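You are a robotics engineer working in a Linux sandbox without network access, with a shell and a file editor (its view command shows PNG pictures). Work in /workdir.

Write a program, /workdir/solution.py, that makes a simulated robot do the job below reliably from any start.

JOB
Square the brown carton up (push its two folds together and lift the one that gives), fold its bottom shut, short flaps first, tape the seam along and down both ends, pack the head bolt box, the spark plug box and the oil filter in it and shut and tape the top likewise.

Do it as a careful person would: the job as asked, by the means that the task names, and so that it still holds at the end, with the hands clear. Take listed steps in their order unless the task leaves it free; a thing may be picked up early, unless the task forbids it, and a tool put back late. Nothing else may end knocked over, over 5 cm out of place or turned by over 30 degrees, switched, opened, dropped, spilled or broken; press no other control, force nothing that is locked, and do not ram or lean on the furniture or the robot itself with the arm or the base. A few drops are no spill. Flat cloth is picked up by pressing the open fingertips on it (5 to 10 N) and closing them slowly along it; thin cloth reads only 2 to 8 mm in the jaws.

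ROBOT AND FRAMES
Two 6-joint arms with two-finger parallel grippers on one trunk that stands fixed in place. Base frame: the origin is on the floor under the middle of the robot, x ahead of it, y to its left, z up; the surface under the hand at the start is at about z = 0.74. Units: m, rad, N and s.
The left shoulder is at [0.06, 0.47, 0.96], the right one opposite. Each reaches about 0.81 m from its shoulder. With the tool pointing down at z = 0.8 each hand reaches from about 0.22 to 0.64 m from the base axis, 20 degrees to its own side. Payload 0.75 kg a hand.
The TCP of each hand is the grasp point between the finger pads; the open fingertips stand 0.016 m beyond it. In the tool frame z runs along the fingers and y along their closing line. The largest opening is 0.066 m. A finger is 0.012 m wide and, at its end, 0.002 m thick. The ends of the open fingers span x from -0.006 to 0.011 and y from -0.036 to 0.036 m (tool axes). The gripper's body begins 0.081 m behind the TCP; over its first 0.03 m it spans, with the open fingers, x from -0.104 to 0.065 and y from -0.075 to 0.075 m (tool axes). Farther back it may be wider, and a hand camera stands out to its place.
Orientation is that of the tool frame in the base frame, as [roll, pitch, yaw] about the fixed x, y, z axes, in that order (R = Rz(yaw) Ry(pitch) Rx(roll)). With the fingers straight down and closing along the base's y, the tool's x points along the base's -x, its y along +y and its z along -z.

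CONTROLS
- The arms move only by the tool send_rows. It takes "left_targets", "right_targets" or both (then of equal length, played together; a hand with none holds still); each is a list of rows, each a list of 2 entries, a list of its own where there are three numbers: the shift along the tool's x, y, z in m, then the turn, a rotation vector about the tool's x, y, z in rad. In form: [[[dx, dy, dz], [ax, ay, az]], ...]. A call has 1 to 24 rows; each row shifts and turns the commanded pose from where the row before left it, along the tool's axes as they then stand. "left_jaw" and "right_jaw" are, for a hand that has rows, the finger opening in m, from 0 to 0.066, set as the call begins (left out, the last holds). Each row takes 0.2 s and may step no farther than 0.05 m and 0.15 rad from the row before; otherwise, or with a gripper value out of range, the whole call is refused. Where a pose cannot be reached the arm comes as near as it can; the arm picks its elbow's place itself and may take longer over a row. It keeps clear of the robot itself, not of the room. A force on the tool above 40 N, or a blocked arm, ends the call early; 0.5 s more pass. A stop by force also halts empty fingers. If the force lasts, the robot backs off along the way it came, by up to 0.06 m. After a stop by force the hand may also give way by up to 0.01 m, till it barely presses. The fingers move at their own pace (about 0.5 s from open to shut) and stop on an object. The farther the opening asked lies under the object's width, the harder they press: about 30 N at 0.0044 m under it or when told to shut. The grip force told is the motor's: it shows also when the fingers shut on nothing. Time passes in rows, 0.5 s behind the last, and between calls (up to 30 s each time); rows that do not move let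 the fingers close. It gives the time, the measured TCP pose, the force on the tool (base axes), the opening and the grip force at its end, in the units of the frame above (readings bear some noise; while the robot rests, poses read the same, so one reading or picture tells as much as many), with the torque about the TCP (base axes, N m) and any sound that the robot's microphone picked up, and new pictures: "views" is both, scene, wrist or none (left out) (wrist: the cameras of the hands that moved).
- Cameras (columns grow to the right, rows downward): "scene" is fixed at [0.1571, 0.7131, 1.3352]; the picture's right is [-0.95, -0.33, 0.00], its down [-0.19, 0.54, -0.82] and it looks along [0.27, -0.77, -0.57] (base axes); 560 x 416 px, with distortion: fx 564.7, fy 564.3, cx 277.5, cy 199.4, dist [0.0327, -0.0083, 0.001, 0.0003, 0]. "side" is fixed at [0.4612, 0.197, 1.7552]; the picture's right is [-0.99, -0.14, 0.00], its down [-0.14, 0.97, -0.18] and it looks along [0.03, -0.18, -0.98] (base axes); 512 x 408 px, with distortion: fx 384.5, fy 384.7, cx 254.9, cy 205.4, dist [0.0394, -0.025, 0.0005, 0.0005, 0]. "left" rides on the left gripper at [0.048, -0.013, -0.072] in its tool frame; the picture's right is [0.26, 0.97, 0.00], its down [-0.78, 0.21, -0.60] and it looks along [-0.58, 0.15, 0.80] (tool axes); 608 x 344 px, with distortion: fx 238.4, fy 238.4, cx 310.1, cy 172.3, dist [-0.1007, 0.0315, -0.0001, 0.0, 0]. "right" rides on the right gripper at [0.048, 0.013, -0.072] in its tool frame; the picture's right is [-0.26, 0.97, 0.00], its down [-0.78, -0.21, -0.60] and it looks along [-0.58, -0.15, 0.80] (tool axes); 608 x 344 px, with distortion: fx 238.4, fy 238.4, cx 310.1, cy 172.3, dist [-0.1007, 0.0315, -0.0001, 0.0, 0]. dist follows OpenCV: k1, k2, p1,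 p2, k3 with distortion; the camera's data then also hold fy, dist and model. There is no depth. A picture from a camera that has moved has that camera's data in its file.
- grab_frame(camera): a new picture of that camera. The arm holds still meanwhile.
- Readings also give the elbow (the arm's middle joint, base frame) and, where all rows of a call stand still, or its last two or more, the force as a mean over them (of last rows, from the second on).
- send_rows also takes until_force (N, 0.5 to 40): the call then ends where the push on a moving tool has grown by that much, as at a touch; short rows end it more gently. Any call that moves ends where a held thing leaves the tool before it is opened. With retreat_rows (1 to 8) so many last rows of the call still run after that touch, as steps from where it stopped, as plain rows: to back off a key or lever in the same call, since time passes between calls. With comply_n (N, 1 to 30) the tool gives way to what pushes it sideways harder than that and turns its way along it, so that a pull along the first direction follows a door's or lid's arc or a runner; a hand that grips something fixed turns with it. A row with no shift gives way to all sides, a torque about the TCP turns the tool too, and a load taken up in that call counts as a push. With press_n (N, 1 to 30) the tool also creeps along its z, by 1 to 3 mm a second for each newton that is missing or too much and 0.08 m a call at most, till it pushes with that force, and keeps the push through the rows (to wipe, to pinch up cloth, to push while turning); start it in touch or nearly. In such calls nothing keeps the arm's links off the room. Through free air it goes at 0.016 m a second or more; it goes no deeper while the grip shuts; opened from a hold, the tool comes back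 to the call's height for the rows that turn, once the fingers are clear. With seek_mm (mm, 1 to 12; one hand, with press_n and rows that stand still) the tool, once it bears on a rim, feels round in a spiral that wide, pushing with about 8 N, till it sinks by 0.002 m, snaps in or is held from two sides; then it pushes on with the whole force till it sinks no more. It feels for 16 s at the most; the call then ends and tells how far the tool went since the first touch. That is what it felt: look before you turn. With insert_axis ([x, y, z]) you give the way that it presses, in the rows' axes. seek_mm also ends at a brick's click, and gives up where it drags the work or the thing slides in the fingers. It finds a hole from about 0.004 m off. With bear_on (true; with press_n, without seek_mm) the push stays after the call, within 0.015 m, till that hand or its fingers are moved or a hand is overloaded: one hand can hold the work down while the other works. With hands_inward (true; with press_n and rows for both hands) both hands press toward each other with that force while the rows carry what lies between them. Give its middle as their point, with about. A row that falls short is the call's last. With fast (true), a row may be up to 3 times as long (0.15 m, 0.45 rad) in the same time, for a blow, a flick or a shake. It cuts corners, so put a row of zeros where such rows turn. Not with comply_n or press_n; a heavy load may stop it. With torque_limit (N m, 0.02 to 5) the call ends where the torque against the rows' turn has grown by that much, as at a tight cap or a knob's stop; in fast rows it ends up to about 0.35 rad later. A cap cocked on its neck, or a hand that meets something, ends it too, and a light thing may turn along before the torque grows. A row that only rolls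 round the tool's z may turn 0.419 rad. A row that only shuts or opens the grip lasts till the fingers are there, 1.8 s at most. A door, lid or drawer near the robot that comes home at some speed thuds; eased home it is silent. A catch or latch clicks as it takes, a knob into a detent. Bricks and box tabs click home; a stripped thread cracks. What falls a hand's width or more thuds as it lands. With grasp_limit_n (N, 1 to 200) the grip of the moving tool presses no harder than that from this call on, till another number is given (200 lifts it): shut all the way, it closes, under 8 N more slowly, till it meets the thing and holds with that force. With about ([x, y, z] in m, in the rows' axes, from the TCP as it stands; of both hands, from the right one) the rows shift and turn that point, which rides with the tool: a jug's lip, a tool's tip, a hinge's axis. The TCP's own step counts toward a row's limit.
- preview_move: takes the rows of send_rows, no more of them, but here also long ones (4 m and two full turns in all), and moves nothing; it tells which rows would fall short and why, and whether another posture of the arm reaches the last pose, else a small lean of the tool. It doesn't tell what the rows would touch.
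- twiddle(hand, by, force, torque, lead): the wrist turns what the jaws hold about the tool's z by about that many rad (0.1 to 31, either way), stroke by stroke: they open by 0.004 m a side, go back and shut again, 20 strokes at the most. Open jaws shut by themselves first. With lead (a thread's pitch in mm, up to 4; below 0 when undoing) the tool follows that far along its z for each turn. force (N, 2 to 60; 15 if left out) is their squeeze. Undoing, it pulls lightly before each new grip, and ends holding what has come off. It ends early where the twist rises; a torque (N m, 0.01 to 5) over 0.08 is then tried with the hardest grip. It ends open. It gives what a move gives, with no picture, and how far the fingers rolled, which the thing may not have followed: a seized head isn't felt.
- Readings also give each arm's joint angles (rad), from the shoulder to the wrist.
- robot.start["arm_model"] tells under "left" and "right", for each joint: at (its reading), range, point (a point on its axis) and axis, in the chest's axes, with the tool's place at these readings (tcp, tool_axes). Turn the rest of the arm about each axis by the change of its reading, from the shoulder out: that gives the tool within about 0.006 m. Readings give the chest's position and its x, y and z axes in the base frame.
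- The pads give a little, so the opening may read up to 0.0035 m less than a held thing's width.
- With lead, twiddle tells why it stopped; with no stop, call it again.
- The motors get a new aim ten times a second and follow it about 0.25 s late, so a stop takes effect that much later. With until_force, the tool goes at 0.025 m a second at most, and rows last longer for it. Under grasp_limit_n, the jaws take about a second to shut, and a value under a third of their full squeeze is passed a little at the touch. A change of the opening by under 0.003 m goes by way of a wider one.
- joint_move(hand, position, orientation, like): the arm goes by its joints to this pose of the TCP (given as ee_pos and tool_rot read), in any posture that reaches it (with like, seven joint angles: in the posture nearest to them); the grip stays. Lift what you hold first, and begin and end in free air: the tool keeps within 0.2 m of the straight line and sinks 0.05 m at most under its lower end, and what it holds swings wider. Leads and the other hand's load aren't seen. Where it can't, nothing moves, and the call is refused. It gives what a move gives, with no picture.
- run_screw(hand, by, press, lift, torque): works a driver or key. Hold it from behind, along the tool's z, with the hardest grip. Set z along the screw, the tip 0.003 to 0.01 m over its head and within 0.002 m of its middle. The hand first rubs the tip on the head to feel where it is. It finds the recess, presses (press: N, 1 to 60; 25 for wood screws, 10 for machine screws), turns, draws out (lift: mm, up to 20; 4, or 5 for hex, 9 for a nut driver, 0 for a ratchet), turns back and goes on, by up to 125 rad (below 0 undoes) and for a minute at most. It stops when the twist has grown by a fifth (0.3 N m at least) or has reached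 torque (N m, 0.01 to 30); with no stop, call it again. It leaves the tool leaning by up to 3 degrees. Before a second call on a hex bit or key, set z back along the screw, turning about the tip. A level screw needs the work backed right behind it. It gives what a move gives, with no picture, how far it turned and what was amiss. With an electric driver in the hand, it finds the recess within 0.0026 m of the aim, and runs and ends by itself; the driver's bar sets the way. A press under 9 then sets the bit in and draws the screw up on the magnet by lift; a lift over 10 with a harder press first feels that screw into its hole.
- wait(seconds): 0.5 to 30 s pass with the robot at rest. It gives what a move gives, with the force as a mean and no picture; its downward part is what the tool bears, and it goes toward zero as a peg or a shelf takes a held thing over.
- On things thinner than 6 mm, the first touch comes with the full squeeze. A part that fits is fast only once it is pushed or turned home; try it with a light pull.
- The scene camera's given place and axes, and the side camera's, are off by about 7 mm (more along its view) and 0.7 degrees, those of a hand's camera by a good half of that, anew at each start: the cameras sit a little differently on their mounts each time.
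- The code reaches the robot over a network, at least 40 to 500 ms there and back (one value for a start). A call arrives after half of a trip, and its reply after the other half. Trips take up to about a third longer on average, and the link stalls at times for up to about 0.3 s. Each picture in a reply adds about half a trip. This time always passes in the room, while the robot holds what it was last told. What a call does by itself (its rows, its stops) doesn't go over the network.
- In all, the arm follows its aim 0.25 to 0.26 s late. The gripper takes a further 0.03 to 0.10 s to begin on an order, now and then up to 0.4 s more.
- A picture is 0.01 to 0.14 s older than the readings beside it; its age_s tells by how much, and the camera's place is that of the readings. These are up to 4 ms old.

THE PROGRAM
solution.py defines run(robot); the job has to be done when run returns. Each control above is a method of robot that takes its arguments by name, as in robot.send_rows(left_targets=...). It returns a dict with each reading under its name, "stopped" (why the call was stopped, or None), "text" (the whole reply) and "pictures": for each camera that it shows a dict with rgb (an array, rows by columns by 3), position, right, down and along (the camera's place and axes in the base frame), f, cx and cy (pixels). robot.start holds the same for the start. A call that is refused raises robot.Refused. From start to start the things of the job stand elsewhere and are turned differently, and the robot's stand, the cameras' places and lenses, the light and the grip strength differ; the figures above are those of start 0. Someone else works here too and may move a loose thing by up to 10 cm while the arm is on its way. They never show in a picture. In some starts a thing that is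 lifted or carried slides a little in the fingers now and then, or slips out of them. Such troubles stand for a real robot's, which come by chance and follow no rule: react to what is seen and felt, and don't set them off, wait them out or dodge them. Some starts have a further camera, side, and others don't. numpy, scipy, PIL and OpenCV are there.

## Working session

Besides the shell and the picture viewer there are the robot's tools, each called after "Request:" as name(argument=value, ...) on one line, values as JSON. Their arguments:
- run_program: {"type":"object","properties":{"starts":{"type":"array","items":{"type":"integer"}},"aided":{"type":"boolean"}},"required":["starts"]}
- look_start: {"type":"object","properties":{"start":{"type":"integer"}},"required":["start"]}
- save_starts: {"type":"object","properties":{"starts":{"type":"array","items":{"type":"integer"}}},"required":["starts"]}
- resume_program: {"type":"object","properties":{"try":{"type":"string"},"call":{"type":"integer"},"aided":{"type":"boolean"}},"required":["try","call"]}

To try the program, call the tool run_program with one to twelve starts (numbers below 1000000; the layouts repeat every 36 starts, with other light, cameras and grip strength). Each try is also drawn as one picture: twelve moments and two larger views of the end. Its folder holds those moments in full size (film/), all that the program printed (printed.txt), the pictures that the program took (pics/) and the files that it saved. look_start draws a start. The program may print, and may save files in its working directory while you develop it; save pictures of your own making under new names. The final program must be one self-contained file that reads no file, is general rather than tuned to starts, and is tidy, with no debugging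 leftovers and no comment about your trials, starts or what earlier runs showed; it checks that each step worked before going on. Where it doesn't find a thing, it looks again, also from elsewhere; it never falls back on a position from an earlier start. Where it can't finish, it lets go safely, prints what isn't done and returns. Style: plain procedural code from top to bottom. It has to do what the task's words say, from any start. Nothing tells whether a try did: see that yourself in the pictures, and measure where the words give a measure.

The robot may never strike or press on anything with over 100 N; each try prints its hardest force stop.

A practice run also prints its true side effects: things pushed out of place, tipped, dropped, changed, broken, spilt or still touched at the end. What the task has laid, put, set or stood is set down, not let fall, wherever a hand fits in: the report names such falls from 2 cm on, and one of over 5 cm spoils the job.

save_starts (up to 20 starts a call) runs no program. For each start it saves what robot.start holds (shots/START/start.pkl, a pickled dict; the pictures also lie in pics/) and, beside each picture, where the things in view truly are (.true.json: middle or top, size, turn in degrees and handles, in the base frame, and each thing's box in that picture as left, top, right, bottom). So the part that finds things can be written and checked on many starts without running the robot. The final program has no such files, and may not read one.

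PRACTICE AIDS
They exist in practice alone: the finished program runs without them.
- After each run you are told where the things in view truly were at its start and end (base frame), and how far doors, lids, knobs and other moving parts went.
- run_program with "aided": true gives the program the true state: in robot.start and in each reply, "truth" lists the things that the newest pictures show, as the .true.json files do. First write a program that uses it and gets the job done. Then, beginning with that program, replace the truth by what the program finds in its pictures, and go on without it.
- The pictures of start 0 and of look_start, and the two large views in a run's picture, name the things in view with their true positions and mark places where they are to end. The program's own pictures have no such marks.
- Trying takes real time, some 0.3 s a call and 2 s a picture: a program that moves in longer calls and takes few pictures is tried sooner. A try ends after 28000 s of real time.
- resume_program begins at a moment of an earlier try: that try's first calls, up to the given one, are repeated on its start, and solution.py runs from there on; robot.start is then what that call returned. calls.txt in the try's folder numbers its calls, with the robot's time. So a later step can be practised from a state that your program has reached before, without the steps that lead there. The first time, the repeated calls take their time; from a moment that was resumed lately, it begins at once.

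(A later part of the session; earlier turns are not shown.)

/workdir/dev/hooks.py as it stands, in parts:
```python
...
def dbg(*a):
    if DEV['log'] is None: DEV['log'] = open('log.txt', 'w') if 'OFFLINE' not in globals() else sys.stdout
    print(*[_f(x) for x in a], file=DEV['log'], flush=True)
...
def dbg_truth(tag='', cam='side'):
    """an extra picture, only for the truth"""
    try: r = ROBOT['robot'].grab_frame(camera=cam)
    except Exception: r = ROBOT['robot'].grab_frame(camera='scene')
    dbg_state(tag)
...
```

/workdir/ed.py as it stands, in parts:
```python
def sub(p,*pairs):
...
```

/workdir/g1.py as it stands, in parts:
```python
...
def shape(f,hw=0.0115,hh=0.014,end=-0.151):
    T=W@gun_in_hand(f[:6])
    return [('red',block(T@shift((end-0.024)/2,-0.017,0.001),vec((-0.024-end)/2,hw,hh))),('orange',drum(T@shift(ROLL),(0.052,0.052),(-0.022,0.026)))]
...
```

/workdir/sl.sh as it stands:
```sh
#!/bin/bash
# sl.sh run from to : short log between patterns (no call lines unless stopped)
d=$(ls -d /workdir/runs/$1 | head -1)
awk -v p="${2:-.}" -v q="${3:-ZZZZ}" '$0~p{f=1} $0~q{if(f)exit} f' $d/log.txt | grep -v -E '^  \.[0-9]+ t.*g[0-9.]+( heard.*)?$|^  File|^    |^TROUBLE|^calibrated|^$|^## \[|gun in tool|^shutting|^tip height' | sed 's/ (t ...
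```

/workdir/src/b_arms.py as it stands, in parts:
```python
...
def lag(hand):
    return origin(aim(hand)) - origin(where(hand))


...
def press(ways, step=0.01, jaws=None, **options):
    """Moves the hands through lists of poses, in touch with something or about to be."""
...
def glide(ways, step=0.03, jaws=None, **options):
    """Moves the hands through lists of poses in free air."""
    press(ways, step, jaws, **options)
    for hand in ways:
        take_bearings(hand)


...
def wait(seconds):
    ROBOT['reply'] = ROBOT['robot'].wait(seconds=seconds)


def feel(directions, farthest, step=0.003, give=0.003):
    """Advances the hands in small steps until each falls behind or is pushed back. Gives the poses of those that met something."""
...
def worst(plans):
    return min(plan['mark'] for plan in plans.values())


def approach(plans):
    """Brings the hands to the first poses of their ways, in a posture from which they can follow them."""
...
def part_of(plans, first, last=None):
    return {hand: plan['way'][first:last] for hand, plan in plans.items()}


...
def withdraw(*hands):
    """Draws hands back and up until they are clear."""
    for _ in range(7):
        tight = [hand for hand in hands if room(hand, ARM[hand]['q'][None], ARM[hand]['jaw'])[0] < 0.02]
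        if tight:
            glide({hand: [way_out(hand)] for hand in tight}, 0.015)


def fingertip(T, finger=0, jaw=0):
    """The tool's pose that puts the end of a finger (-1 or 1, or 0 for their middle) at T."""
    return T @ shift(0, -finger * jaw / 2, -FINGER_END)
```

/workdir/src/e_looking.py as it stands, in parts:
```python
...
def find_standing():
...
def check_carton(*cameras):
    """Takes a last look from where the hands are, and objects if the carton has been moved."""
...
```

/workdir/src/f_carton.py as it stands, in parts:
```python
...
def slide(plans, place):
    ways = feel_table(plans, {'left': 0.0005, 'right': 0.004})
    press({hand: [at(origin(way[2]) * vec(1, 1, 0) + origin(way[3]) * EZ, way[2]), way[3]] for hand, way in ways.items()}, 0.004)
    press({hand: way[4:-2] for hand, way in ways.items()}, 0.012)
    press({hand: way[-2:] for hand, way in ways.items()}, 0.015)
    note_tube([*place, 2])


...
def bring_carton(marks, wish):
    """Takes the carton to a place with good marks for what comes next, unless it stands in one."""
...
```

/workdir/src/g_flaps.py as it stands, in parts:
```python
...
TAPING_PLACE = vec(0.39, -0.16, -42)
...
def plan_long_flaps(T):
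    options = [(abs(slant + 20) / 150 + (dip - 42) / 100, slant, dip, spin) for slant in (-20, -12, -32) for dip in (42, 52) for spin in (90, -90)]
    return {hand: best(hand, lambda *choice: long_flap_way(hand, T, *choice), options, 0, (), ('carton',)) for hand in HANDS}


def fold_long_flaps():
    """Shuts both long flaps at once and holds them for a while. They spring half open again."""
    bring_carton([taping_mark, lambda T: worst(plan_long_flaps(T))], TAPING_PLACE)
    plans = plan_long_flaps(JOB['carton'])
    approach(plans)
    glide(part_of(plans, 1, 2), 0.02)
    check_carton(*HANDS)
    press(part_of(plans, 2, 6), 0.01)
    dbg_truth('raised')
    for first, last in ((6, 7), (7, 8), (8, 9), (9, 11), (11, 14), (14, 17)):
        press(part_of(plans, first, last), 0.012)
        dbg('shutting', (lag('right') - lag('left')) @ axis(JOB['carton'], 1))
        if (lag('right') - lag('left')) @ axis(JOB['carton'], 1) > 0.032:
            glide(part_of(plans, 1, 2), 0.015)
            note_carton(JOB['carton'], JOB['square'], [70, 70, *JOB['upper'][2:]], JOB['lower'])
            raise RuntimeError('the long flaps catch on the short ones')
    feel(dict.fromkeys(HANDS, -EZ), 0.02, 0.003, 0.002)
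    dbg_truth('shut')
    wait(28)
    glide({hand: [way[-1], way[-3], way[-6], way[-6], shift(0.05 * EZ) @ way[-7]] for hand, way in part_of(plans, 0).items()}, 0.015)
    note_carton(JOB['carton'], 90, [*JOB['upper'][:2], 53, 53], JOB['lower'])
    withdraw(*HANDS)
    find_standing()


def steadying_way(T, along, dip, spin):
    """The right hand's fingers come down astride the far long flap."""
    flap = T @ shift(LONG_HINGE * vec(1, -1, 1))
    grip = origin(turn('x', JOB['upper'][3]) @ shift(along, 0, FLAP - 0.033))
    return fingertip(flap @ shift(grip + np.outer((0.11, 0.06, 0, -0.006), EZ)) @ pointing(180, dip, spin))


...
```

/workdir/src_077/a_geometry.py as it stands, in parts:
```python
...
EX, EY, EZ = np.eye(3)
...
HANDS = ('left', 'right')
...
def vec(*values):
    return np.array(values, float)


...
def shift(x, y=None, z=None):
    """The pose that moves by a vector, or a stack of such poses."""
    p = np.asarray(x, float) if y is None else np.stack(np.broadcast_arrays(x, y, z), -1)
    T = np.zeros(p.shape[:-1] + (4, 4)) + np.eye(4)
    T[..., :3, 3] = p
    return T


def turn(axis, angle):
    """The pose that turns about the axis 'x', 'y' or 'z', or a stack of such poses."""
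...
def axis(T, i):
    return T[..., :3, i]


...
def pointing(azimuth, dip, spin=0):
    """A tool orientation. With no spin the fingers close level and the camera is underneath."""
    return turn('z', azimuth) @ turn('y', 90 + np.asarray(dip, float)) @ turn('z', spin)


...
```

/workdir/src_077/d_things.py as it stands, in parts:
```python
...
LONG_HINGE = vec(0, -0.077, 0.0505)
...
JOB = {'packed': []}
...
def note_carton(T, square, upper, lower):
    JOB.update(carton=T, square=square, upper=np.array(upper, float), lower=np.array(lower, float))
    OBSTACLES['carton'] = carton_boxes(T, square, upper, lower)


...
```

```bash
cd /workdir; cat src/e_looking.py src/a_geometry.py; cat mk2.py
```

```text
# ---------------------------------------------------------------- finding the things

AREA = {'left': vec(0.47, 0.17, 0), 'right': vec(0.47, -0.47, 0)}


def viewpoints(hand, target, span):
    """Joint angles at which a hand's camera sees a target from above, clear of its fingers."""
    R = pointing(*np.array(list(product(range(-150, 181, 30), (85, 68, 52, 38), range(0, 360, 45)))).T)
    sight, lens = np.moveaxis(apply(R, [(-0.40, 0.11 * SIDE[hand], 0.91), (0.048, -0.013 * SIDE[hand], -0.072)]), 1, 0)
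    T = (shift(target - span * sight - lens) @ R)[sight[:, 2] < -0.6]
    q, margin = [np.concatenate(both) for both in zip(joints(hand, T, 1), joints(hand, T, -1))]
    q = q[margin > 0.15]
    q = q[room(hand, q, WIDE, moving=(OTHER[hand],) * (not ARM[OTHER[hand]]['busy'])) > 0.04]
    return q if len(q) > 12 or span > 0.7 else viewpoints(hand, target, span + 0.05)


def look(hand, target, span, earlier=(), steep=0.5, toward=0 * EZ):
    """Takes a picture of a target from a handy place, unlike those of the earlier views and with nothing in between."""
    q = viewpoints(hand, target, span)
    lens = apply(forward(hand, q)[0], [(0.048, 0, -0.072)])[:, 0]
    sight = unit(target - lens)
    line = lens[:, None] + (target - lens)[:, None] * np.linspace(0, 0.85, 8)[:, None]
    cost = np.abs(q - ARM[hand]['q']).max(1) + 1.5 * (q[:, 4] * bend_of(hand) < 0) + 8 * steep * (1 + sight[:, 2])
    cost += 40 * np.maximum(0.08 - distance_to_arm(line, OTHER[hand]).min(1), 0)
    cost += 3 * (room(hand, q, WIDE) < 0.04) - 20 * np.minimum(sight @ toward, 0.5)
    if 'carton' in JOB and distance(target, [(JOB['carton'], vec(LONG, SHORT, 0.25) / 2)]) > 0.01:
        cost += 100 * np.maximum(0.04 - distance(line, OBSTACLES['carton']).min(1), 0)
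    for view in earlier:
        cost += 15 * np.maximum(sight @ unit(target - origin(eye(view))) - 0.75, 0)
    for k in np.argsort(cost)[:4]:
        try:
            travel(hand, q[k])
            break
        except RuntimeError as trouble:
            print('Taking another viewpoint:', trouble)
    return take(hand)


def tour(hand, target):
    """Six pictures of a target, in postures as unlike as can be."""
    q = viewpoints(hand, target, 0.35)
    q = q[room(hand, q, WIDE) > 0.045]
    traits = np.column_stack([2 * q[:, :3], 0.6 * forward(hand, q)[0][:, :3, :3].reshape(-1, 9), 0.5 * np.sign(q[:, 4])])
    chosen = [np.abs(q - ARM[hand]['q']).sum(1).argmin()]
    while len(chosen) < 6:
        chosen.append(np.linalg.norm(traits[:, None] - traits[chosen], axis=-1).min(1).argmax())
    views = []
    while chosen:
        k = chosen.pop(np.abs(q[chosen] - ARM[hand]['q']).max(1).argmin())
        try:
            travel(hand, q[k])
        except RuntimeError as trouble:
            print('Leaving out a viewpoint:', trouble)
        views.append(take(hand))
    return views


def calibrate(views, place):
    """Fits the flat carton's place, the arms' joint offsets and the cameras' mounts to the views.

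    Takes them into use, and says so, if the pictures agree with them.
    """
    names = HANDS + ('scene',)
    arm = [0.02, 0.02, 0.02, 0.04, 0.04, 0.06] + [0.004] * 3 + [0.007] * 3
    spread = [0.03, 0.03, 5] + arm + arm + [0.001] * 6 + [0.007, 0.007] + [0.012] * 4

    def errors(figures):
        return dict(zip(names, figures[3:].reshape(3, 2, 6)))

    figures, _, share = fit(lambda figures: tube_shape([*figures[:3], 2]), views, np.r_[place, np.zeros(36)], spread, (30, 20, 12, 6, 3, 3),
                            lambda figures: [eye(view, *errors(figures)[view['name']]) for view in views])
    dbg('calibrated', figures[:3], share, figures[3:] * 1000)
    if share < 0.85:
        return False
    for name, (offset, correction) in errors(figures).items():
        CAMERA[name]['correction'] = correction
        if name in HANDS:
            ARM[name]['offset'] = offset
            take_bearings(name)
            ARM[name]['aim'] = where(name)
    note_tube([*figures[:3], 2])
    return True


def near_edge(view):
    """How far ahead the table begins: at the straight step from dark to bright, not far from the nearest thing on it."""
    nearest = min(block(T, half)[:, 0].min() for name in ('carton', 'board', 'tape gun') for T, half in OBSTACLES[name])
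    xs = nearest + np.arange(-0.1, 0.04, 0.003)
    brightness = seen_as(view, 'white', origin(shift(xs[:, None], np.arange(-0.25, 0.3, 0.01), TABLE)))[0]
    steps = np.percentile(brightness[4:] - brightness[:-4], 70, axis=1)
    dbg('EDGE', nearest, xs[2 + steps.argmax()], steps.max())
    return xs[2 + steps.argmax()] + 0.005 if steps.max() > 0.12 else nearest


def survey():
    """Finds the flat carton, calibrates on it, and finds the parts and the tape gun."""
    OBSTACLES['unknown things'] = [(shift(0.45, 0, TABLE), vec(0.3, 0.8, 0.07))]
    note_leaflet(lying(0.58, 0, 0), 3)
    middle = vec(0.43, -0.15, TABLE)
    views = []
    for _ in range(4):
        for hand in HANDS:
            park(hand)
        scene = take('scene')
        for hand in HANDS:
            views.append(look(hand, middle, 0.45, views))
            park(hand)
        place = search(tube_shape((0, 0, 0, 2)), [scene] + views[-2:], vec(0.43, -0.12, -90), (0.2, 0.24), np.arange(-63, 64, 9), 0.02)
        taken = [scene]
        for hand in HANDS:
            taken += tour(hand, origin(on_its_side(*place, 2)))
            park(hand)
        if calibrate(taken, place):
            break
    else:
        raise RuntimeError('the flat carton was not found')
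    beyond = vec(0.72, -0.15, 0)
    taken.append(look('right', beyond + 0.82 * EZ, 0.42, steep=0))
    leaflet = search(leaflet_shape(lying(0, 0, 0)), taken, beyond, (0.18, 0.24), np.arange(-21, 22, 7), 0.02)
    dbg_leaflet(leaflet, taken)
    note_leaflet(lying(*leaflet) @ shift(-0.01, 0, 0), 0.44)
    park('right')
    overview = [scene, look('left', AREA['left'] + TABLE * EZ, 0.42, steep=1)]
    for name in GOODS:
        overview = find_thing(name, 'left', overview)
    bolts, can = origin(JOB['head bolt box']), origin(JOB['oil filter'])
    board = lying(*((bolts + can) / 2)[:2], heading(can - bolts) + 90)
    OBSTACLES['board'] = [(board, BOARD * vec(0.5, 0.53, 1))]
    find_thing('tape gun', 'right', [scene, look('right', AREA['right'] + TABLE * EZ, 0.4, steep=1)])
    del OBSTACLES['unknown things']
    JOB['near edge'] = near_edge(scene)


def resting(name, x, y, yaw):
    """The frame of a part or of the gun when it lies at a place."""
    if name == 'tape gun':
        return lying(x, y, yaw, TABLE + GUN_HEIGHT)
    under = OBSTACLES.get('board', OBSTACLES['table']) + [(JOB['carton'], vec(LONG, SHORT, 0.3) / 2)]
    return lying(x, y, yaw, TABLE + BOARD[2] * (distance(vec(x, y, TABLE), under) < 0.005))


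def thing_shape(name, T):
    return gun_shape(T) if name == 'tape gun' else good_shape(name, T)


def spot_thing(name, views, guess, reach):
    """Where a part or the gun best matches the views, and whether the newest of them show it surely."""
    yaws = np.zeros(1) if name == 'oil filter' else np.arange(-180, 180, 15)
    place = search(thing_shape(name, at(resting(name, *guess)[2, 3] * EZ, np.eye(4))), views, guess, reach, yaws, 0.012)
    height = resting(name, *place)[2, 3]
    place, doubt, share = fit(lambda place: thing_shape(name, lying(*place, height)), [view for view in views if view['name'] in HANDS][-2:],
                              place, (0.01, 0.01, 8), (8, 5, 3))
    dbg_thing(name, place, doubt, share)
    return place, share > 0.6 and doubt[:2].max() < 0.0012 and (name == 'oil filter' or doubt[2] < 1.5)


def find_thing(name, hand, views=()):
    """Finds a part or the gun in the views at hand, or else by looking closer and all round. Gives the views."""
    views = list(views)
    known = name in JOB
    guess = place = place_of(JOB[name]) if known else AREA[hand]
    for corner in ((0, 0), (0, 0), (0, 0), (-1, -1), (0, 0), (1, 1), (0, 0), (-1, 1), (0, 0), (1, -1), (0, 0)):
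        if views:
            place, sure = spot_thing(name, views[-3:], guess, 0.12 if known and len(views) < 3 else 0.28)
            if sure:
                note_thing(name, resting(name, *place))
                return views
        if any(corner):
            views.append(look(hand, vec(*(guess[:2] + 0.1 * vec(*corner)), TABLE), 0.42))
        else:
            views.append(look(hand, vec(*place[:2], TABLE + 0.03), 0.27, [view for view in views[-2:] if view['name'] == hand]))
    raise RuntimeError('the %s was not found' % name)


def check_thing(name, hand):
    """Takes a last look from where the hand is, and objects if a part or the gun has been moved."""
    known, height = place_of(JOB[name]), JOB[name][2, 3]
    for camera in (hand, 'scene'):
        place, _, share = fit(lambda place: thing_shape(name, lying(*place, height)), [take(camera)], known, (0.004, 0.004, 3), (12, 6, 3))
        dbg('LAST LOOK', name, camera, (place - known) * vec(1000, 1000, 1), share); dbg_save('last')
        if share > (0.33 if camera == hand else 0.6) and np.linalg.norm(place[:2] - known[:2]) < 0.009:
            return
    raise RuntimeError('the %s has been moved' % name)


def scan_flaps(shape_of, views, figures):
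    """The figures with the flaps' angles, if they hold any, set one by one to where they cover most card."""
    for k in range(len(figures) - 1, 3, -1):
        tries = [np.r_[figures[:k], angle, figures[k + 1:]] for angle in (figures[k], *range(-75 if k > 5 else 0, 100, 15))]
        figures = max(tries, key=lambda other: cover(shape_of(other), views) - 10 * abs(other[k] - figures[k]))
    return figures


def find_carton(shape_of, guesses, spread):
    """The figures, beginning with x, y and yaw, of the carton's shape, starting from the likeliest of some guesses."""
    views = []
    target = origin(JOB['carton']) + 0.02 * EZ
    for _ in range(4):
        for hand in HANDS:
            if not ARM[hand]['busy']:
                views.append(look(hand, target, 0.33, views[-3:], steep=0.15))
        latest = views[-2:] + [take('scene')]
        results = [fit(shape_of, latest, guesses[0], spread, (16, 8, 4, 3))]
        results.append(fit(shape_of, latest, scan_flaps(shape_of, latest, results[0][0]), spread, (16, 8, 4, 3)))
        for guess in guesses:
            figures = np.array(guess, float)
            for _ in range(2):
                if max(share for _, _, share in results) < 0.85:
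                    place = search(shape_of(np.r_[0, 0, 0, figures[3:]]), latest, np.array(guess[:3]), 0.14, np.arange(-50, 51, 10), 0.02)
                    figures = scan_flaps(shape_of, latest, np.r_[place, figures[3:]])
                    results.append(fit(shape_of, latest, figures, spread, (16, 8, 4, 3)))
        figures, doubt, share = max(results, key=lambda result: result[2])
        dbg_carton(figures, doubt, share, len(results))
        if share > 0.7 and doubt[:2].max() < 0.002:
            return figures
        target[:2] = figures[:2]
    raise RuntimeError('the carton was not found as it should be')


def find_tube():
    x, y, yaw, square = JOB['tube']
    guesses = [(x, y, yaw, angle) for angle in (square, 2, 30, 55, 80)]
    note_tube(find_carton(tube_shape, guesses, (0.02, 0.02, 6, 15)))


def find_standing():
    lower = JOB['lower']

    def state(figures):
        return standing(*figures[:3], lower), figures[3], figures[4:], lower

    guesses = [np.r_[place_of(JOB['carton']), JOB['square'], JOB['upper'][:2], longs] for longs in (JOB['upper'][2:], (0, 0), (-60, 0))]
    note_carton(*state(find_carton(lambda figures: carton_shape(*state(figures)), guesses, [0.02, 0.02, 6, 5] + [12] * 4)))


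def check_carton(*cameras):
    """Takes a last look from where the hands are, and objects if the carton has been moved."""
    views = [take(name) for name in cameras + ('scene',)]
    known = place_of(JOB['carton'])
    about_origin = inverse(lying(*known, 0)) @ JOB['carton']

    def shape_of(place):
        return carton_shape(lying(*place, 0) @ about_origin, JOB['square'], JOB['upper'], JOB['lower'])

    place, _, share = fit(shape_of, views, known, (0.01, 0.01, 4), (14, 6, 4))
    if share < 0.5:
        place = search(shape_of((0, 0, 0)), views, known, 0.12, np.arange(-30, 31, 10), 0.02)
        place, _, share = fit(shape_of, views, place, (0.02, 0.02, 6), (16, 8, 4))
    dbg_check(place - known, share)
    if share > 0.5 and (np.linalg.norm(place[:2] - known[:2]) > 0.007 or abs(place[2] - known[2]) > 4):
        note_carton(lying(*place, 0) @ about_origin, JOB['square'], JOB['upper'], JOB['lower'])
        raise RuntimeError('the carton has been moved')


"""Squares up a carton, tapes its bottom, packs three parts in it and tapes its top.

Lengths are in m. A pose is a 4 x 4 matrix in the base frame. Angles are in degrees,
except for joint angles and rotation vectors, which are in rad.
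"""
from itertools import product

import cv2
import numpy as np
from scipy.ndimage import map_coordinates
from scipy.optimize import least_squares
from scipy.spatial.transform import Rotation

EX, EY, EZ = np.eye(3)
TABLE = 0.74
HANDS = ('left', 'right')
SIDE = {'left': 1, 'right': -1}
OTHER = {'left': 'right', 'right': 'left'}


# ---------------------------------------------------------------- geometry

def vec(*values):
    return np.array(values, float)


def unit(v):
    return v / np.linalg.norm(v, axis=-1, keepdims=True)


def sin(angle):
    return np.sin(np.radians(angle))


def cos(angle):
    return np.cos(np.radians(angle))


def wrap(angle, period=360):
    return (angle + period / 2) % period - period / 2


def shift(x, y=None, z=None):
    """The pose that moves by a vector, or a stack of such poses."""
    p = np.asarray(x, float) if y is None else np.stack(np.broadcast_arrays(x, y, z), -1)
    T = np.zeros(p.shape[:-1] + (4, 4)) + np.eye(4)
    T[..., :3, 3] = p
    return T


def turn(axis, angle):
    """The pose that turns about the axis 'x', 'y' or 'z', or a stack of such poses."""
    i, j = {'x': (1, 2), 'y': (2, 0), 'z': (0, 1)}[axis]
    T = np.zeros(np.shape(angle) + (4, 4)) + np.eye(4)
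    T[..., i, i] = T[..., j, j] = cos(angle)
    T[..., j, i] = sin(angle)
    T[..., i, j] = -sin(angle)
    return T


def twist(position, rotation_vector):
    T = shift(position)
    T[:3, :3] = cv2.Rodrigues(np.array(rotation_vector, float))[0]
    return T


def rotation_vector(T):
    return Rotation.from_matrix(T[..., :3, :3]).as_rotvec()


def inverse(T):
    return np.linalg.inv(T)


def origin(T):
    return T[..., :3, 3]


def axis(T, i):
    return T[..., :3, i]


def apply(T, points):
    return np.asarray(points, float) @ np.swapaxes(T[..., :3, :3], -1, -2) + (origin(T) if T.ndim == 2 else origin(T)[..., None, :])


def at(position, T):
    """The orientation of T at another position."""
    return shift(position - origin(T)) @ T


def heading(direction):
    return np.degrees(np.arctan2(direction[..., 1], direction[..., 0]))


def lying(x, y, yaw, z=TABLE):
    return shift(x, y, z) @ turn('z', yaw)


def pointing(azimuth, dip, spin=0):
    """A tool orientation. With no spin the fingers close level and the camera is underneath."""
    return turn('z', azimuth) @ turn('y', 90 + np.asarray(dip, float)) @ turn('z', spin)


def subdivide(ways, step, angle):
    """Fills in poses between those of each hand's way, equally many for all hands."""
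    ways = {hand: np.array(way) for hand, way in ways.items()}
    turns = {hand: rotation_vector(inverse(way[:-1]) @ way[1:]) for hand, way in ways.items()}
    counts = np.max([np.maximum(np.linalg.norm(np.diff(origin(way), axis=0), axis=1) / step,
                                np.linalg.norm(turns[hand], axis=1) / angle) for hand, way in ways.items()], axis=0)
    counts = np.maximum(np.ceil(counts - 1e-6), 1).astype(int)
    leg = np.repeat(np.arange(len(counts)), counts)
    part = np.concatenate([np.arange(1, n + 1) / n for n in counts])[:, None]
    filled = {}
    for hand, way in ways.items():
        poses = shift(origin(way[leg]) * (1 - part) + origin(way[leg + 1]) * part)
        poses[:, :3, :3] = way[leg, :3, :3] @ Rotation.from_rotvec(turns[hand][leg] * part).as_matrix()
        filled[hand] = np.concatenate([way[:1], poses])
    return filled


#!/usr/bin/env python3
# mk2.py [dev files...] [@run:mark] | final
import sys,base64,pickle,glob,re
out=''.join(open(f).read() for f in sorted(glob.glob('/workdir/src/*.py')));res='RESUME=[]\n'
if sys.argv[1:]==['final']:
    out=''.join(l for l in out.splitlines(True) if not l.strip().startswith('dbg')); assert 'dbg' not in out
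    out=out.rstrip('\n')+'\n'
else:
    out+=open('/workdir/dev/hooks.py').read()
    for a in sys.argv[1:]:
        if a.startswith('@'):
            run,m=a[1:].split(':'); d=sorted(glob.glob(f'/workdir/runs/{run}*'))[-1]; b=open(f'{d}/mark_{m}.pkl','rb').read()
            res+='RESUME.append(%r)\n'%base64.b64encode(b).decode(); print('resume',d.split('/')[-1],pickle.loads(b)['n'])
        else: out+=open(f'/workdir/dev/{a}.py').read()
    out+=res
open('/workdir/solution.py','w').write(out); compile(out,'s','exec')
```

```bash
cd /workdir; rm -rf src_080; cp -r src src_080; cat > e81.py <<'EOF'
exec(open('/workdir/ed.py').read())
sub('g',
 (('def fold_long_flaps():','def steadying_way'), '''def bracing_way(T, *choice):
    """The right hand's fingers go down the near long flap to its hinge, or to the wall under it if it leans inward."""
    tips = [(0, 0.01, 0.03), (0, 0.005, np.interp(JOB['upper'][2], (0, 20), (0.018, -0.012)))]
    return fingertip(T @ turn('z', 180) @ shift(LONG_HINGE * vec(1, -1, 1) + tips) @ pointing(*choice))


def fold_long_flaps():
    """Shuts both long flaps and holds them for a while. They spring half open again.

    They are pushed at once, so that the carton does not slide. If the near one is already limp, the far one goes first.
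    """
    bring_carton([taping_mark, lambda T: worst(plan_long_flaps(T))], TAPING_PLACE)
    plans = plan_long_flaps(JOB['carton'])
    approach(plans)
    glide(part_of(plans, 1, 2), 0.02)
    check_carton(*HANDS)
    press(part_of(plans, 2, 6), 0.01)
    dbg_truth('raised')
    moves = [part_of(plans, *rows) for rows in ((6, 7), (7, 8), (8, 9), (9, 11), (11, 12), (12, 14), (14, 17))]
    if JOB['packed'] and JOB['upper'][3] < 25:
        bracing = bracing_way(JOB['carton'], *plans['right']['choice'])
        moves[:5] = [{'right': bracing}, *[{'left': move['left']} for move in moves[:5]], {'right': [bracing[0], *plans['right']['way'][5:12]]}]
    for move in moves:
        press(move, 0.012)
        dbg('shutting', (lag('right') - lag('left')) @ axis(JOB['carton'], 1)); dbg_truth('shutting')
        if (lag('right') - lag('left')) @ axis(JOB['carton'], 1) > 0.032:
            glide(part_of(plans, 1, 2), 0.015)
            JOB['pinchings'] = 0
            note_carton(JOB['carton'], JOB['square'], [70, 70, *JOB['upper'][2:]], JOB['lower'])
            raise RuntimeError('the long flaps catch on the short ones')
    feel(dict.fromkeys(HANDS, -EZ), 0.02, 0.003, 0.002)
    dbg_truth('shut')
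    wait(28)
    glide({hand: [way[-1], way[-3], way[-6], way[-6], shift(0.05 * EZ) @ way[-7]] for hand, way in part_of(plans, 0).items()}, 0.015)
    note_carton(JOB['carton'], 90, [*JOB['upper'][:2], 53, 53], JOB['lower'])
    withdraw(*HANDS)
    find_standing()


'''))
EOF
cat ed.py; sed -n 1,335p src/f_carton.py | grep -n "def " ; sed -n '/^def choose_place/,/^def turn_over/p' src/f_carton.py; cat src/c_vision.py | sed -n '/^def cover/,$p'
```

```text
def sub(p,*pairs):
    p='/workdir/'+(p if '/' in p or p.endswith('.py') else __import__('glob').glob('/workdir/src/%s_*.py'%p)[0][9:])
    s=open(p).read()
    for a,b in pairs:
        if isinstance(a,tuple):
            i=s.index(a[0]); j=s.index(a[1],i+1) if a[1] else len(s); s=s[:i]+b+s[j:]
        else:
            assert s.count(a)==1,(p,a,s.count(a))
            s=s.replace(a,b)
    open(p,'w').write(s)
8:def opening_stages(tube, share):
14:def left_fold_way(tube, share, slant, dip, spin):
23:def upper_fold(angles):
27:def right_fold_way(tube, share, spin):
41:def plan_opening(tube):
62:def edge_way(hand, places, across, slant, dip, spin):
71:def plan_sliding(places):
77:def plan_new_place(mark):
101:def feel_table(plans, above):
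113:def slide(plans, place):
121:def break_open(plans, along):
148:def open_carton(plans, opened):
178:def square_up():
197:def end_wall_way(hand, poses, facing, tilts, spin, slant=0):
209:def plan_carry(poses, facing, tilt_options):
223:def carry(plans, *state):
250:def plan_standing(tube):
263:def stand_up():
271:def plan_move(end):
281:def choose_place(marks, wish, lower, top=-1):
299:def bring_carton(marks, wish):
308:def plan_turning_over(start, end):
323:def turn_over():
def choose_place(marks, wish, lower, top=-1):
    """The carton's pose near a wished place whose least mark is good and above `top`, or None."""
    places = np.array(list(product(np.arange(0.33, 0.5, 0.02), np.arange(-0.29, 0.02, 0.02), range(-114, -30, 8))))
    places = places[places[:, 0] > min(JOB['near edge'] + 0.06, max(JOB['near edge'] + 0.03, 0.385))]
    chosen = None
    for tried, place in enumerate(places[np.argsort(np.linalg.norm((places - wish) * vec(1, 1, 0.004), axis=1))]):
        if top > max(0.6 if chosen is None else 0.9 - tried / 150, 0.25) or tried > (300 if top > 0 else 700):
            break
        T, mark = standing(*place, lower), np.inf
        for mark_of in marks:
            if mark > top:
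                mark = min(mark, mark_of(T))
        if mark > top:
            top, chosen = mark, T
    dbg('place', None if chosen is None else place_of(chosen), top, tried)
    return chosen


def bring_carton(marks, wish):
    """Takes the carton to a place with good marks for what comes next, unless it stands in one."""
    for _ in range(3):
        end = choose_place(marks + [lambda T: plan_move(T)[1] + 0.15], wish, JOB['lower'], max(min(mark(JOB['carton']) for mark in marks), -1) + 0.12)
        if end is None:
            return
        carry(plan_move(end)[0], end, JOB['square'], JOB['upper'], JOB['lower'])


def plan_turning_over(start, end):
    """Plans for lifting the carton, rolling it over in the air and setting it down on its bottom, and their mark."""
    places = np.linspace(place_of(start), place_of(end), 4)[[0, 1, 2] + [3] * 13]
    tilts = cos(np.r_[np.zeros(4), np.linspace(0, 180, 13), 180, 180])
    options = [(abs(first - 30) / 300 + abs(last - 34) / 300, tilts * np.where(tilts > 0, first, last)) for first in (15, 30, 40) for last in (25, 34, 40)]
    top = (None, -np.inf)
    for way_round in (1, -1):
        rolls = turn('x', way_round * np.r_[np.zeros(4), np.linspace(0, 180, 13), 180, 180])
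        poses = np.concatenate([[start], lying(*places.T, TABLE + 0.168), [shift(0, 0, 0.019) @ end, shift(0, 0, -0.001) @ end]]) @ rolls
        swept = apply(poses, rim_points(carton_boxes(np.eye(4), JOB['square'], JOB['upper'], JOB['lower'])))
        plans = plan_carry(poses @ shift(0, 0, -0.005), 0, options)
        top = max(top, (plans, min(worst(plans), clearance(swept[2:], ('carton',)) / 0.015)), key=lambda option: option[1])
    return top


def turn_over():
def cover(shape, views):
    """By how many pixels the brown within a shape's picture outweighs the rest."""
    total = 0
    for view in views:
        inside = np.zeros(view['rgb'].shape[:2], np.uint8)
        for pixels in distort(view, flatten(eye(view), np.array([corners for _, corners in shape]))):
            cv2.fillConvexPoly(inside, cv2.convexHull(pixels.round().astype(np.int32)), 1)
        total += (2 * colour(view, 'brown')[inside > 0] - 1) @ (1 - colour(view, 'robot')[inside > 0])
    return total


def outline(shape, view, T, reach):
    """Where the pictured edges lie near the outline of a shape.

    Gives the corner numbers and share along them of the outline's points that have an edge, the edges' pixels,
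    and how many points could have had one.
    """
    flat = flatten(T, np.vstack([corners for _, corners in shape]))
    height, width = view['rgb'].shape[:2]
    pad = 150
    plain = flat * view['focus'] + view['centre'] + pad
    starts = np.cumsum([0] + [len(corners) for _, corners in shape])
    found, expected = [np.zeros((0, 5))], 0
    for name in dict.fromkeys(name for name, _ in shape):
        canvas = np.zeros((2 * (height + 2 * pad), 2 * (width + 2 * pad)), np.uint8)
        sides = []
        for (other, _), first, last in zip(shape, starts, starts[1:]):
            if other == name:
                hull = first + cv2.convexHull(plain[first:last].astype(np.float32), returnPoints=False)[:, 0]
                cv2.fillConvexPoly(canvas, np.clip(plain[hull] * 32, -4e5, 4e5).astype(np.int32), 1, shift=4)
                for i, j in zip(hull, np.roll(hull, -1)):
                    length = np.linalg.norm(plain[j] - plain[i])
                    count = min(int(length / 5 + 0.6), 60)
                    sides += [(i, j, (k + 0.5) / count) for k in range(count)]
        if not sides:
            continue
        sides = np.array(sides)
        i, j, share = sides[:, 0].astype(int), sides[:, 1].astype(int), sides[:, 2:]
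        corners = np.vstack([corners for _, corners in shape])
        here, ahead = [flatten(T, corners[i] + (corners[j] - corners[i]) * (share + more)) for more in (0, 0.01)]
        outward = unit(ahead - here + 1e-12)[:, ::-1] * vec(1, -1)
        beside = (here * view['focus'] + view['centre'] + pad)[:, None] + outward[:, None] * vec(1.2, 4)[:, None]
        rim = map_coordinates(canvas, 2 * np.moveaxis(beside[..., ::-1], -1, 0), order=0, cval=1).max(1) == 0
        steps = np.arange(-reach - 4, reach + 4.1, 0.5)
        lines = distort(view, here[rim, None] + outward[rim, None] * steps[:, None] / view['focus'])
        values = sample(view, name, lines)
        hidden = sample(view, 'robot', lines, 1.0) > 0.5
        drop = (values[:, 2:-14] + values[:, 4:-12] + values[:, 6:-10] - values[:, 10:-6] - values[:, 12:-4] - values[:, 14:-2]) / 3
        k = np.argmax(drop * (1 - 0.4 * np.abs(steps[8:-8]) / reach), axis=1)
        rows = np.arange(len(k))[:, None]
        window = k[:, None] + np.arange(2, 16)
        fall = np.maximum(-np.diff(values[rows, window], axis=1), 0) ** 2 + 1e-9
        along = (fall * (steps[window[:, 1:]] - 0.25)).sum(1) / fall.sum(1)
        good = (drop[rows[:, 0], k] > (0.12 if name == 'white' else 0.2)) & ~hidden[rows, window[:, [0, 1, -2, -1]]].any(1)
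        expected += (good | ~hidden[:, len(steps) // 2 - 8:len(steps) // 2 + 9].any(1)).sum()
        found.append(np.column_stack([sides[rim], distort(view, here[rim] + outward[rim] * along[:, None] / view['focus'])])[good])
    found = np.vstack(found)
    return found[:, 0].astype(int), found[:, 1].astype(int), found[:, 2:3], found[:, 3:], expected


def misses(shape, views, eyes, edges):
    """By how many pixels the edges found miss the shape's outline, view by view."""
    corners = np.vstack([corners for _, corners in shape])
    errors = []
    for view, T, (i, j, share, pixels, _) in zip(views, eyes, edges):
        here, ahead = [distort(view, flatten(T, corners[i] + (corners[j] - corners[i]) * (share + more))) for more in (0, 0.01)]
        along, off = unit(ahead - here + 1e-9), pixels - here
        errors.append(off[:, 0] * along[:, 1] - off[:, 1] * along[:, 0])
    return errors


def fit(shape_of, views, guess, spread, reaches=(10, 6, 3, 3), eyes_of=None, start=None):
    """The figures near a guess whose shape fits the pictures best.

    Also gives their standard errors and the share of the visible outline that was met.
    """
    guess, spread = np.array(guess, float), np.array(spread, float)
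    fixed = [eye(view) for view in views]
    eyes_of = eyes_of or (lambda figures: fixed)
    z = np.zeros(len(guess)) if start is None else (start - guess) / spread
    for reach in reaches:
        figures = guess + spread * z
        shape = shape_of(figures)
        edges = [outline(shape, view, T, reach) for view, T in zip(views, eyes_of(figures))]
        scale = max(reach / 4, 0.8)

        def residuals(z):
            error = np.concatenate(misses(shape_of(guess + spread * z), views, eyes_of(guess + spread * z), edges))
            return np.r_[np.sign(error) * np.sqrt(np.log1p((error / scale) ** 2)) * 0.7, z]

        solved = least_squares(residuals, z, max_nfev=8, ftol=1e-3)
        z = solved.x
    figures = guess + spread * z
    met = (np.abs(np.concatenate(misses(shape_of(figures), views, eyes_of(figures), edges))) < 2).sum()
    doubt = spread * np.sqrt(np.diag(np.linalg.inv(solved.jac.T @ solved.jac)))
    dbg_fit(shape_of(figures), views, eyes_of(figures), edges)
    return figures, doubt, met / max(sum(edge[-1] for edge in edges), 25)
```

```bash
cd /workdir; cat dev/hooks.py | grep -n "def dbg_carton" -A14; cat dev/hooks.py | grep -n "def dbg_save" -A12; ls runs/080_start48* | head -30; ls runs/080_start48*/ | wc -l; for s in 48 66 39; do echo == $s; NB=1 W=200 ./sl.sh 080_start$s 'MARK s8' 'MARK longs9' | grep -E 'CARTON|Trouble|MARK' | head -24; done
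```

```text
82:def dbg_carton(figures, doubt, share, n):
83-    dbg('CARTON', figures, 'doubt', np.round(doubt * np.r_[1000, 1000, np.ones(len(doubt) - 2)], 1), 'share', share, 'fits', n); dbg_state(); dbg_save('carton')
84-def dbg_check(d, share):
85-    dbg('CHECK', d * vec(1000, 1000, 1), 'share', share); dbg_save('check')
86-def stages(robot, steps):
87-    at = dbg_begin(robot); names = [n for n, _ in steps]
88-    try:
89-        for n, f in steps[names.index(at) + 1 if at else 0:]:
90-            f(); dbg_mark(n)
91-    except Exception:
92-        dbg(traceback.format_exc()); print(traceback.format_exc()[-300:])
93-    pickle.dump(DEV.get('loads', []), open('loads.pkl', 'wb'))
94-    pickle.dump(DEV.get('views', [])[-40:], open('views.pkl', 'wb'))
95-def dbg_leaflet(place, views):
96-    t = DEV['truth'].get('leaflet')
74:def dbg_save(tag):
75-    if 'OFFLINE' in globals(): return
76-    DEV['k'] = DEV.get('k', 0) + 1
77-    ims = dbg_ims(1); h = max(i.shape[0] for i in ims)
78-    cv2.imwrite('fit_%03d_%s.jpg' % (DEV['n'], tag.replace(' ', '')), np.hstack([np.pad(i, ((0, h - i.shape[0]), (0, 0), (0, 0))) for i in ims[-3:]])[:, :, ::-1])
79-def dbg_thing(name, place, doubt, share):
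80-    t = DEV['truth'].get(name if name != 'tape gun' else 'red tape gun')
81-    dbg('THING', name, place, 'doubt', doubt * vec(1000, 1000, 1), 'share', share, 'true', t and (t['centre'], t['yaw'], t.get('tilt'))); dbg_save(name)
82-def dbg_carton(figures, doubt, share, n):
83-    dbg('CARTON', figures, 'doubt', np.round(doubt * np.r_[1000, 1000, np.ones(len(doubt) - 2)], 1), 'share', share, 'fits', n); dbg_state(); dbg_save('carton')
84-def dbg_check(d, share):
85-    dbg('CHECK', d * vec(1000, 1000, 1), 'share', share); dbg_save('check')
86-def stages(robot, steps):
calls.txt
film
film.png
fit_060_headboltbox.jpg
fit_060_sparkplugbox.jpg
fit_062_oilfilter.jpg
fit_062_sparkplugbox.jpg
fit_064_tapegun.jpg
fit_071_check.jpg
fit_087_carton.jpg
fit_093_check.jpg
fit_1008_held.jpg
fit_1013_held.jpg
fit_1023_carton.jpg
fit_1033_check.jpg
fit_1046_carton.jpg
fit_1056_check.jpg
fit_1077_carton.jpg
fit_1079_tapegun.jpg
fit_1081_last.jpg
fit_1096_held.jpg
fit_1102_check.jpg
fit_1142_held.jpg
fit_1162_held.jpg
fit_1167_held.jpg
fit_1178_tapegun.jpg
fit_1183_carton.jpg
fit_120_carton.jpg
fit_129_check.jpg
fit_147_carton.jpg
128
== 48
MARK s8 588 real 1973 s cpu 86
CARTON [ 0.403 -0.184 -45.466 91.607 -0.569 -0.123 -63.076 -1.058] share 0.9044 fits 2
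CARTON [ 0.391 -0.173 -42.932 91.524 0.253 -0.063 -64.375 -0.716] share 0.9147 fits 2
CARTON [ 0.388 -0.172 -43.925 92.71 78.729 97.237 -64.435 -1.057] share 0.9666 fits 2
CARTON [ 0.35 -0.207 -38.016 92.224 82.067 96.578 -20.502 2.322] share 0.8585 fits 2
== 66
MARK s8 592 real 2018 s cpu 93
CARTON [ 0.406 -0.182 -44.546 91.189 0.07 0.037 -67.051 -1.484] share 0.8855 fits 2
CARTON [ 0.404 -0.182 -45.265 92.401 83.478 42.326 -67.703 -1.958] share 0.8311 fits 8
CARTON [ 0.404 -0.182 -45.274 92.419 79.205 41.91 -68.019 -2.547] share 0.8409 fits 8
CARTON [ 0.392 -0.173 -42.729 91.752 78.091 51.924 -68.897 -0.872] share 0.83 fits 8
CARTON [ 0.391 -0.174 -43.782 92.442 86.995 89.075 -67.503 -2.068] share 0.8031 fits 8
CARTON [ 0.353 -0.212 -37.052 92.006 93.727 90.971 44.373 1.393] share 0.8654 fits 3
== 39
MARK s8 569 real 1649 s cpu 77
CARTON [ 0.41 -0.138 -43.631 92.629 1.935 0.249 -71.325 0.05 ] share 0.9211 fits 2
CARTON [ 0.408 -0.139 -44.481 92.39 85.612 92.502 -71.666 -0.518] share 0.964 fits 2
CARTON [ 0.371 -0.172 -40.336 91.823 98.373 100.775 -18.67 3.549] share 0.8756 fits 2
```

```bash
cd /workdir; d=$(ls -d runs/080_start66*); ls $d | grep carton | sort -t_ -k2 -n | tail -12; grep -n "CARTON" $d/printed.txt | tail -8 | cut -c1-100; ls $d/pics | wc -l; d=$(ls -d runs/080_start48*);  ls $d | grep carton | sort -t_ -k2 -n | tail -12; ls $d/pics | tail -5
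```

```text
fit_689_carton.jpg
fit_715_carton.jpg
fit_785_carton.jpg
fit_804_carton.jpg
fit_831_carton.jpg
fit_900_carton.jpg
fit_919_carton.jpg
fit_944_carton.jpg
fit_970_carton.jpg
fit_1042_carton.jpg
fit_1061_carton.jpg
fit_1089_carton.jpg
770
fit_685_carton.jpg
fit_757_carton.jpg
fit_780_carton.jpg
fit_808_carton.jpg
fit_833_carton.jpg
fit_904_carton.jpg
fit_927_carton.jpg
fit_956_carton.jpg
fit_1023_carton.jpg
fit_1046_carton.jpg
fit_1077_carton.jpg
fit_1183_carton.jpg
984_scene.png
986_side.json
986_side.png
996_side.json
996_side.png
```

```bash
cd /workdir; for s in 66 48; do d=$(ls -d runs/080_start$s*); NB=1 W=120 ./sl.sh 080_start$s 'MARK s0' | grep -E '^CARTON|MARK s8' | tail -13 | cut -c1-110; done
```

```text
CARTON [ 0.392 -0.173 -42.729 91.752 78.091 51.924 -68.897 -0.872] share 0.83 fits 8
CARTON [ 0.391 -0.174 -43.782 92.442 86.995 89.075 -67.503 -2.068] share 0.8031 fits 8
CARTON [ 0.353 -0.212 -37.052 92.006 93.727 90.971 44.373 1.393] share 0.8654 fits 3
CARTON [ 0.391 -0.183 -61.67 92.883 82.424 91.911 29.74 0.322] share 0.8344 fits 8
CARTON [ 0.39 -0.175 -44.387 91.878 81.788 90.931 30.065 0.094] share 0.8508 fits 3
CARTON [ 0.352 -0.214 -35.497 91.864 79.627 92.611 44.081 1.303] share 0.8738 fits 3
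CARTON [ 0.389 -0.183 -60.299 92.565 75.474 91.102 29.572 0.412] share 0.8207 fits 8
CARTON [ 0.389 -0.176 -44.491 91.841 78.011 88.582 29.819 0.022] share 0.8479 fits 8
CARTON [ 0.389 -0.177 -45.036 92.56 86.338 88.795 29.51 0.015] share 0.8444 fits 8
CARTON [ 0.352 -0.215 -36.556 91.76 91.857 86.735 44.322 1.365] share 0.8544 fits 3
CARTON [ 0.389 -0.186 -60.443 92.648 91.857 94.989 30.008 0.23 ] share 0.805 fits 8
CARTON [ 0.391 -0.175 -44.202 91.413 90.237 94.175 29.898 0.16 ] share 0.836 fits 8
CARTON [ 0.355 -0.213 -35.331 91.423 95.774 93.606 44.523 1.385] share 0.8635 fits 3
CARTON [ 0.388 -0.172 -43.925 92.71 78.729 97.237 -64.435 -1.057] share 0.9666 fits 2
CARTON [ 0.35 -0.207 -38.016 92.224 82.067 96.578 -20.502 2.322] share 0.8585 fits 2
CARTON [ 0.39 -0.185 -62.561 92.684 81.328 100.325 31.105 -2.368] share 0.904 fits 3
CARTON [ 0.392 -0.172 -44.578 92.052 83.316 96.516 33.047 -2.837] share 0.9578 fits 2
CARTON [ 0.392 -0.173 -45.357 92.578 85.166 93.194 32.134 -2.505] share 0.8894 fits 2
CARTON [ 0.358 -0.21 -35.485 92.611 83.681 91.065 43.915 2.223] share 0.9061 fits 2
CARTON [ 0.398 -0.18 -61.266 92.537 83.096 93.362 31.219 -0.335] share 0.9 fits 3
CARTON [ 0.39 -0.174 -45.61 91.863 84.86 92.598 33.209 -1.127] share 0.9742 fits 2
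CARTON [ 0.358 -0.211 -35.584 92.566 85.365 89.336 43.324 2.01 ] share 0.9335 fits 2
CARTON [ 0.374 -0.164 -50.512 91.007 84.228 90.814 31.303 21.789] share 0.9214 fits 2
CARTON [ 0.385 -0.178 -43.119 91.215 82.85 89.888 33.712 20.534] share 0.981 fits 2
CARTON [ 0.388 -0.177 -42.633 92.809 85.86 87.02 43.383 51.949] share 0.9432 fits 2
CARTON [ 0.386 -0.178 -42.545 93.076 89.108 88.889 85.136 84.884] share 0.9125 fits 2
```

```bash
cd /workdir; python3 -c "
import cv2,glob,numpy as np
a=cv2.imread(glob.glob('runs/080_start48*/fit_685_carton.jpg')[0]);b=cv2.imread(glob.glob('runs/080_start66*/fit_689_carton.jpg')[0])
w=min(a.shape[1],b.shape[1]);cv2.imwrite('/tmp/v.jpg',np.vstack([a[:,:w],b[:,:w]]))"
```

```text
(no output)
```

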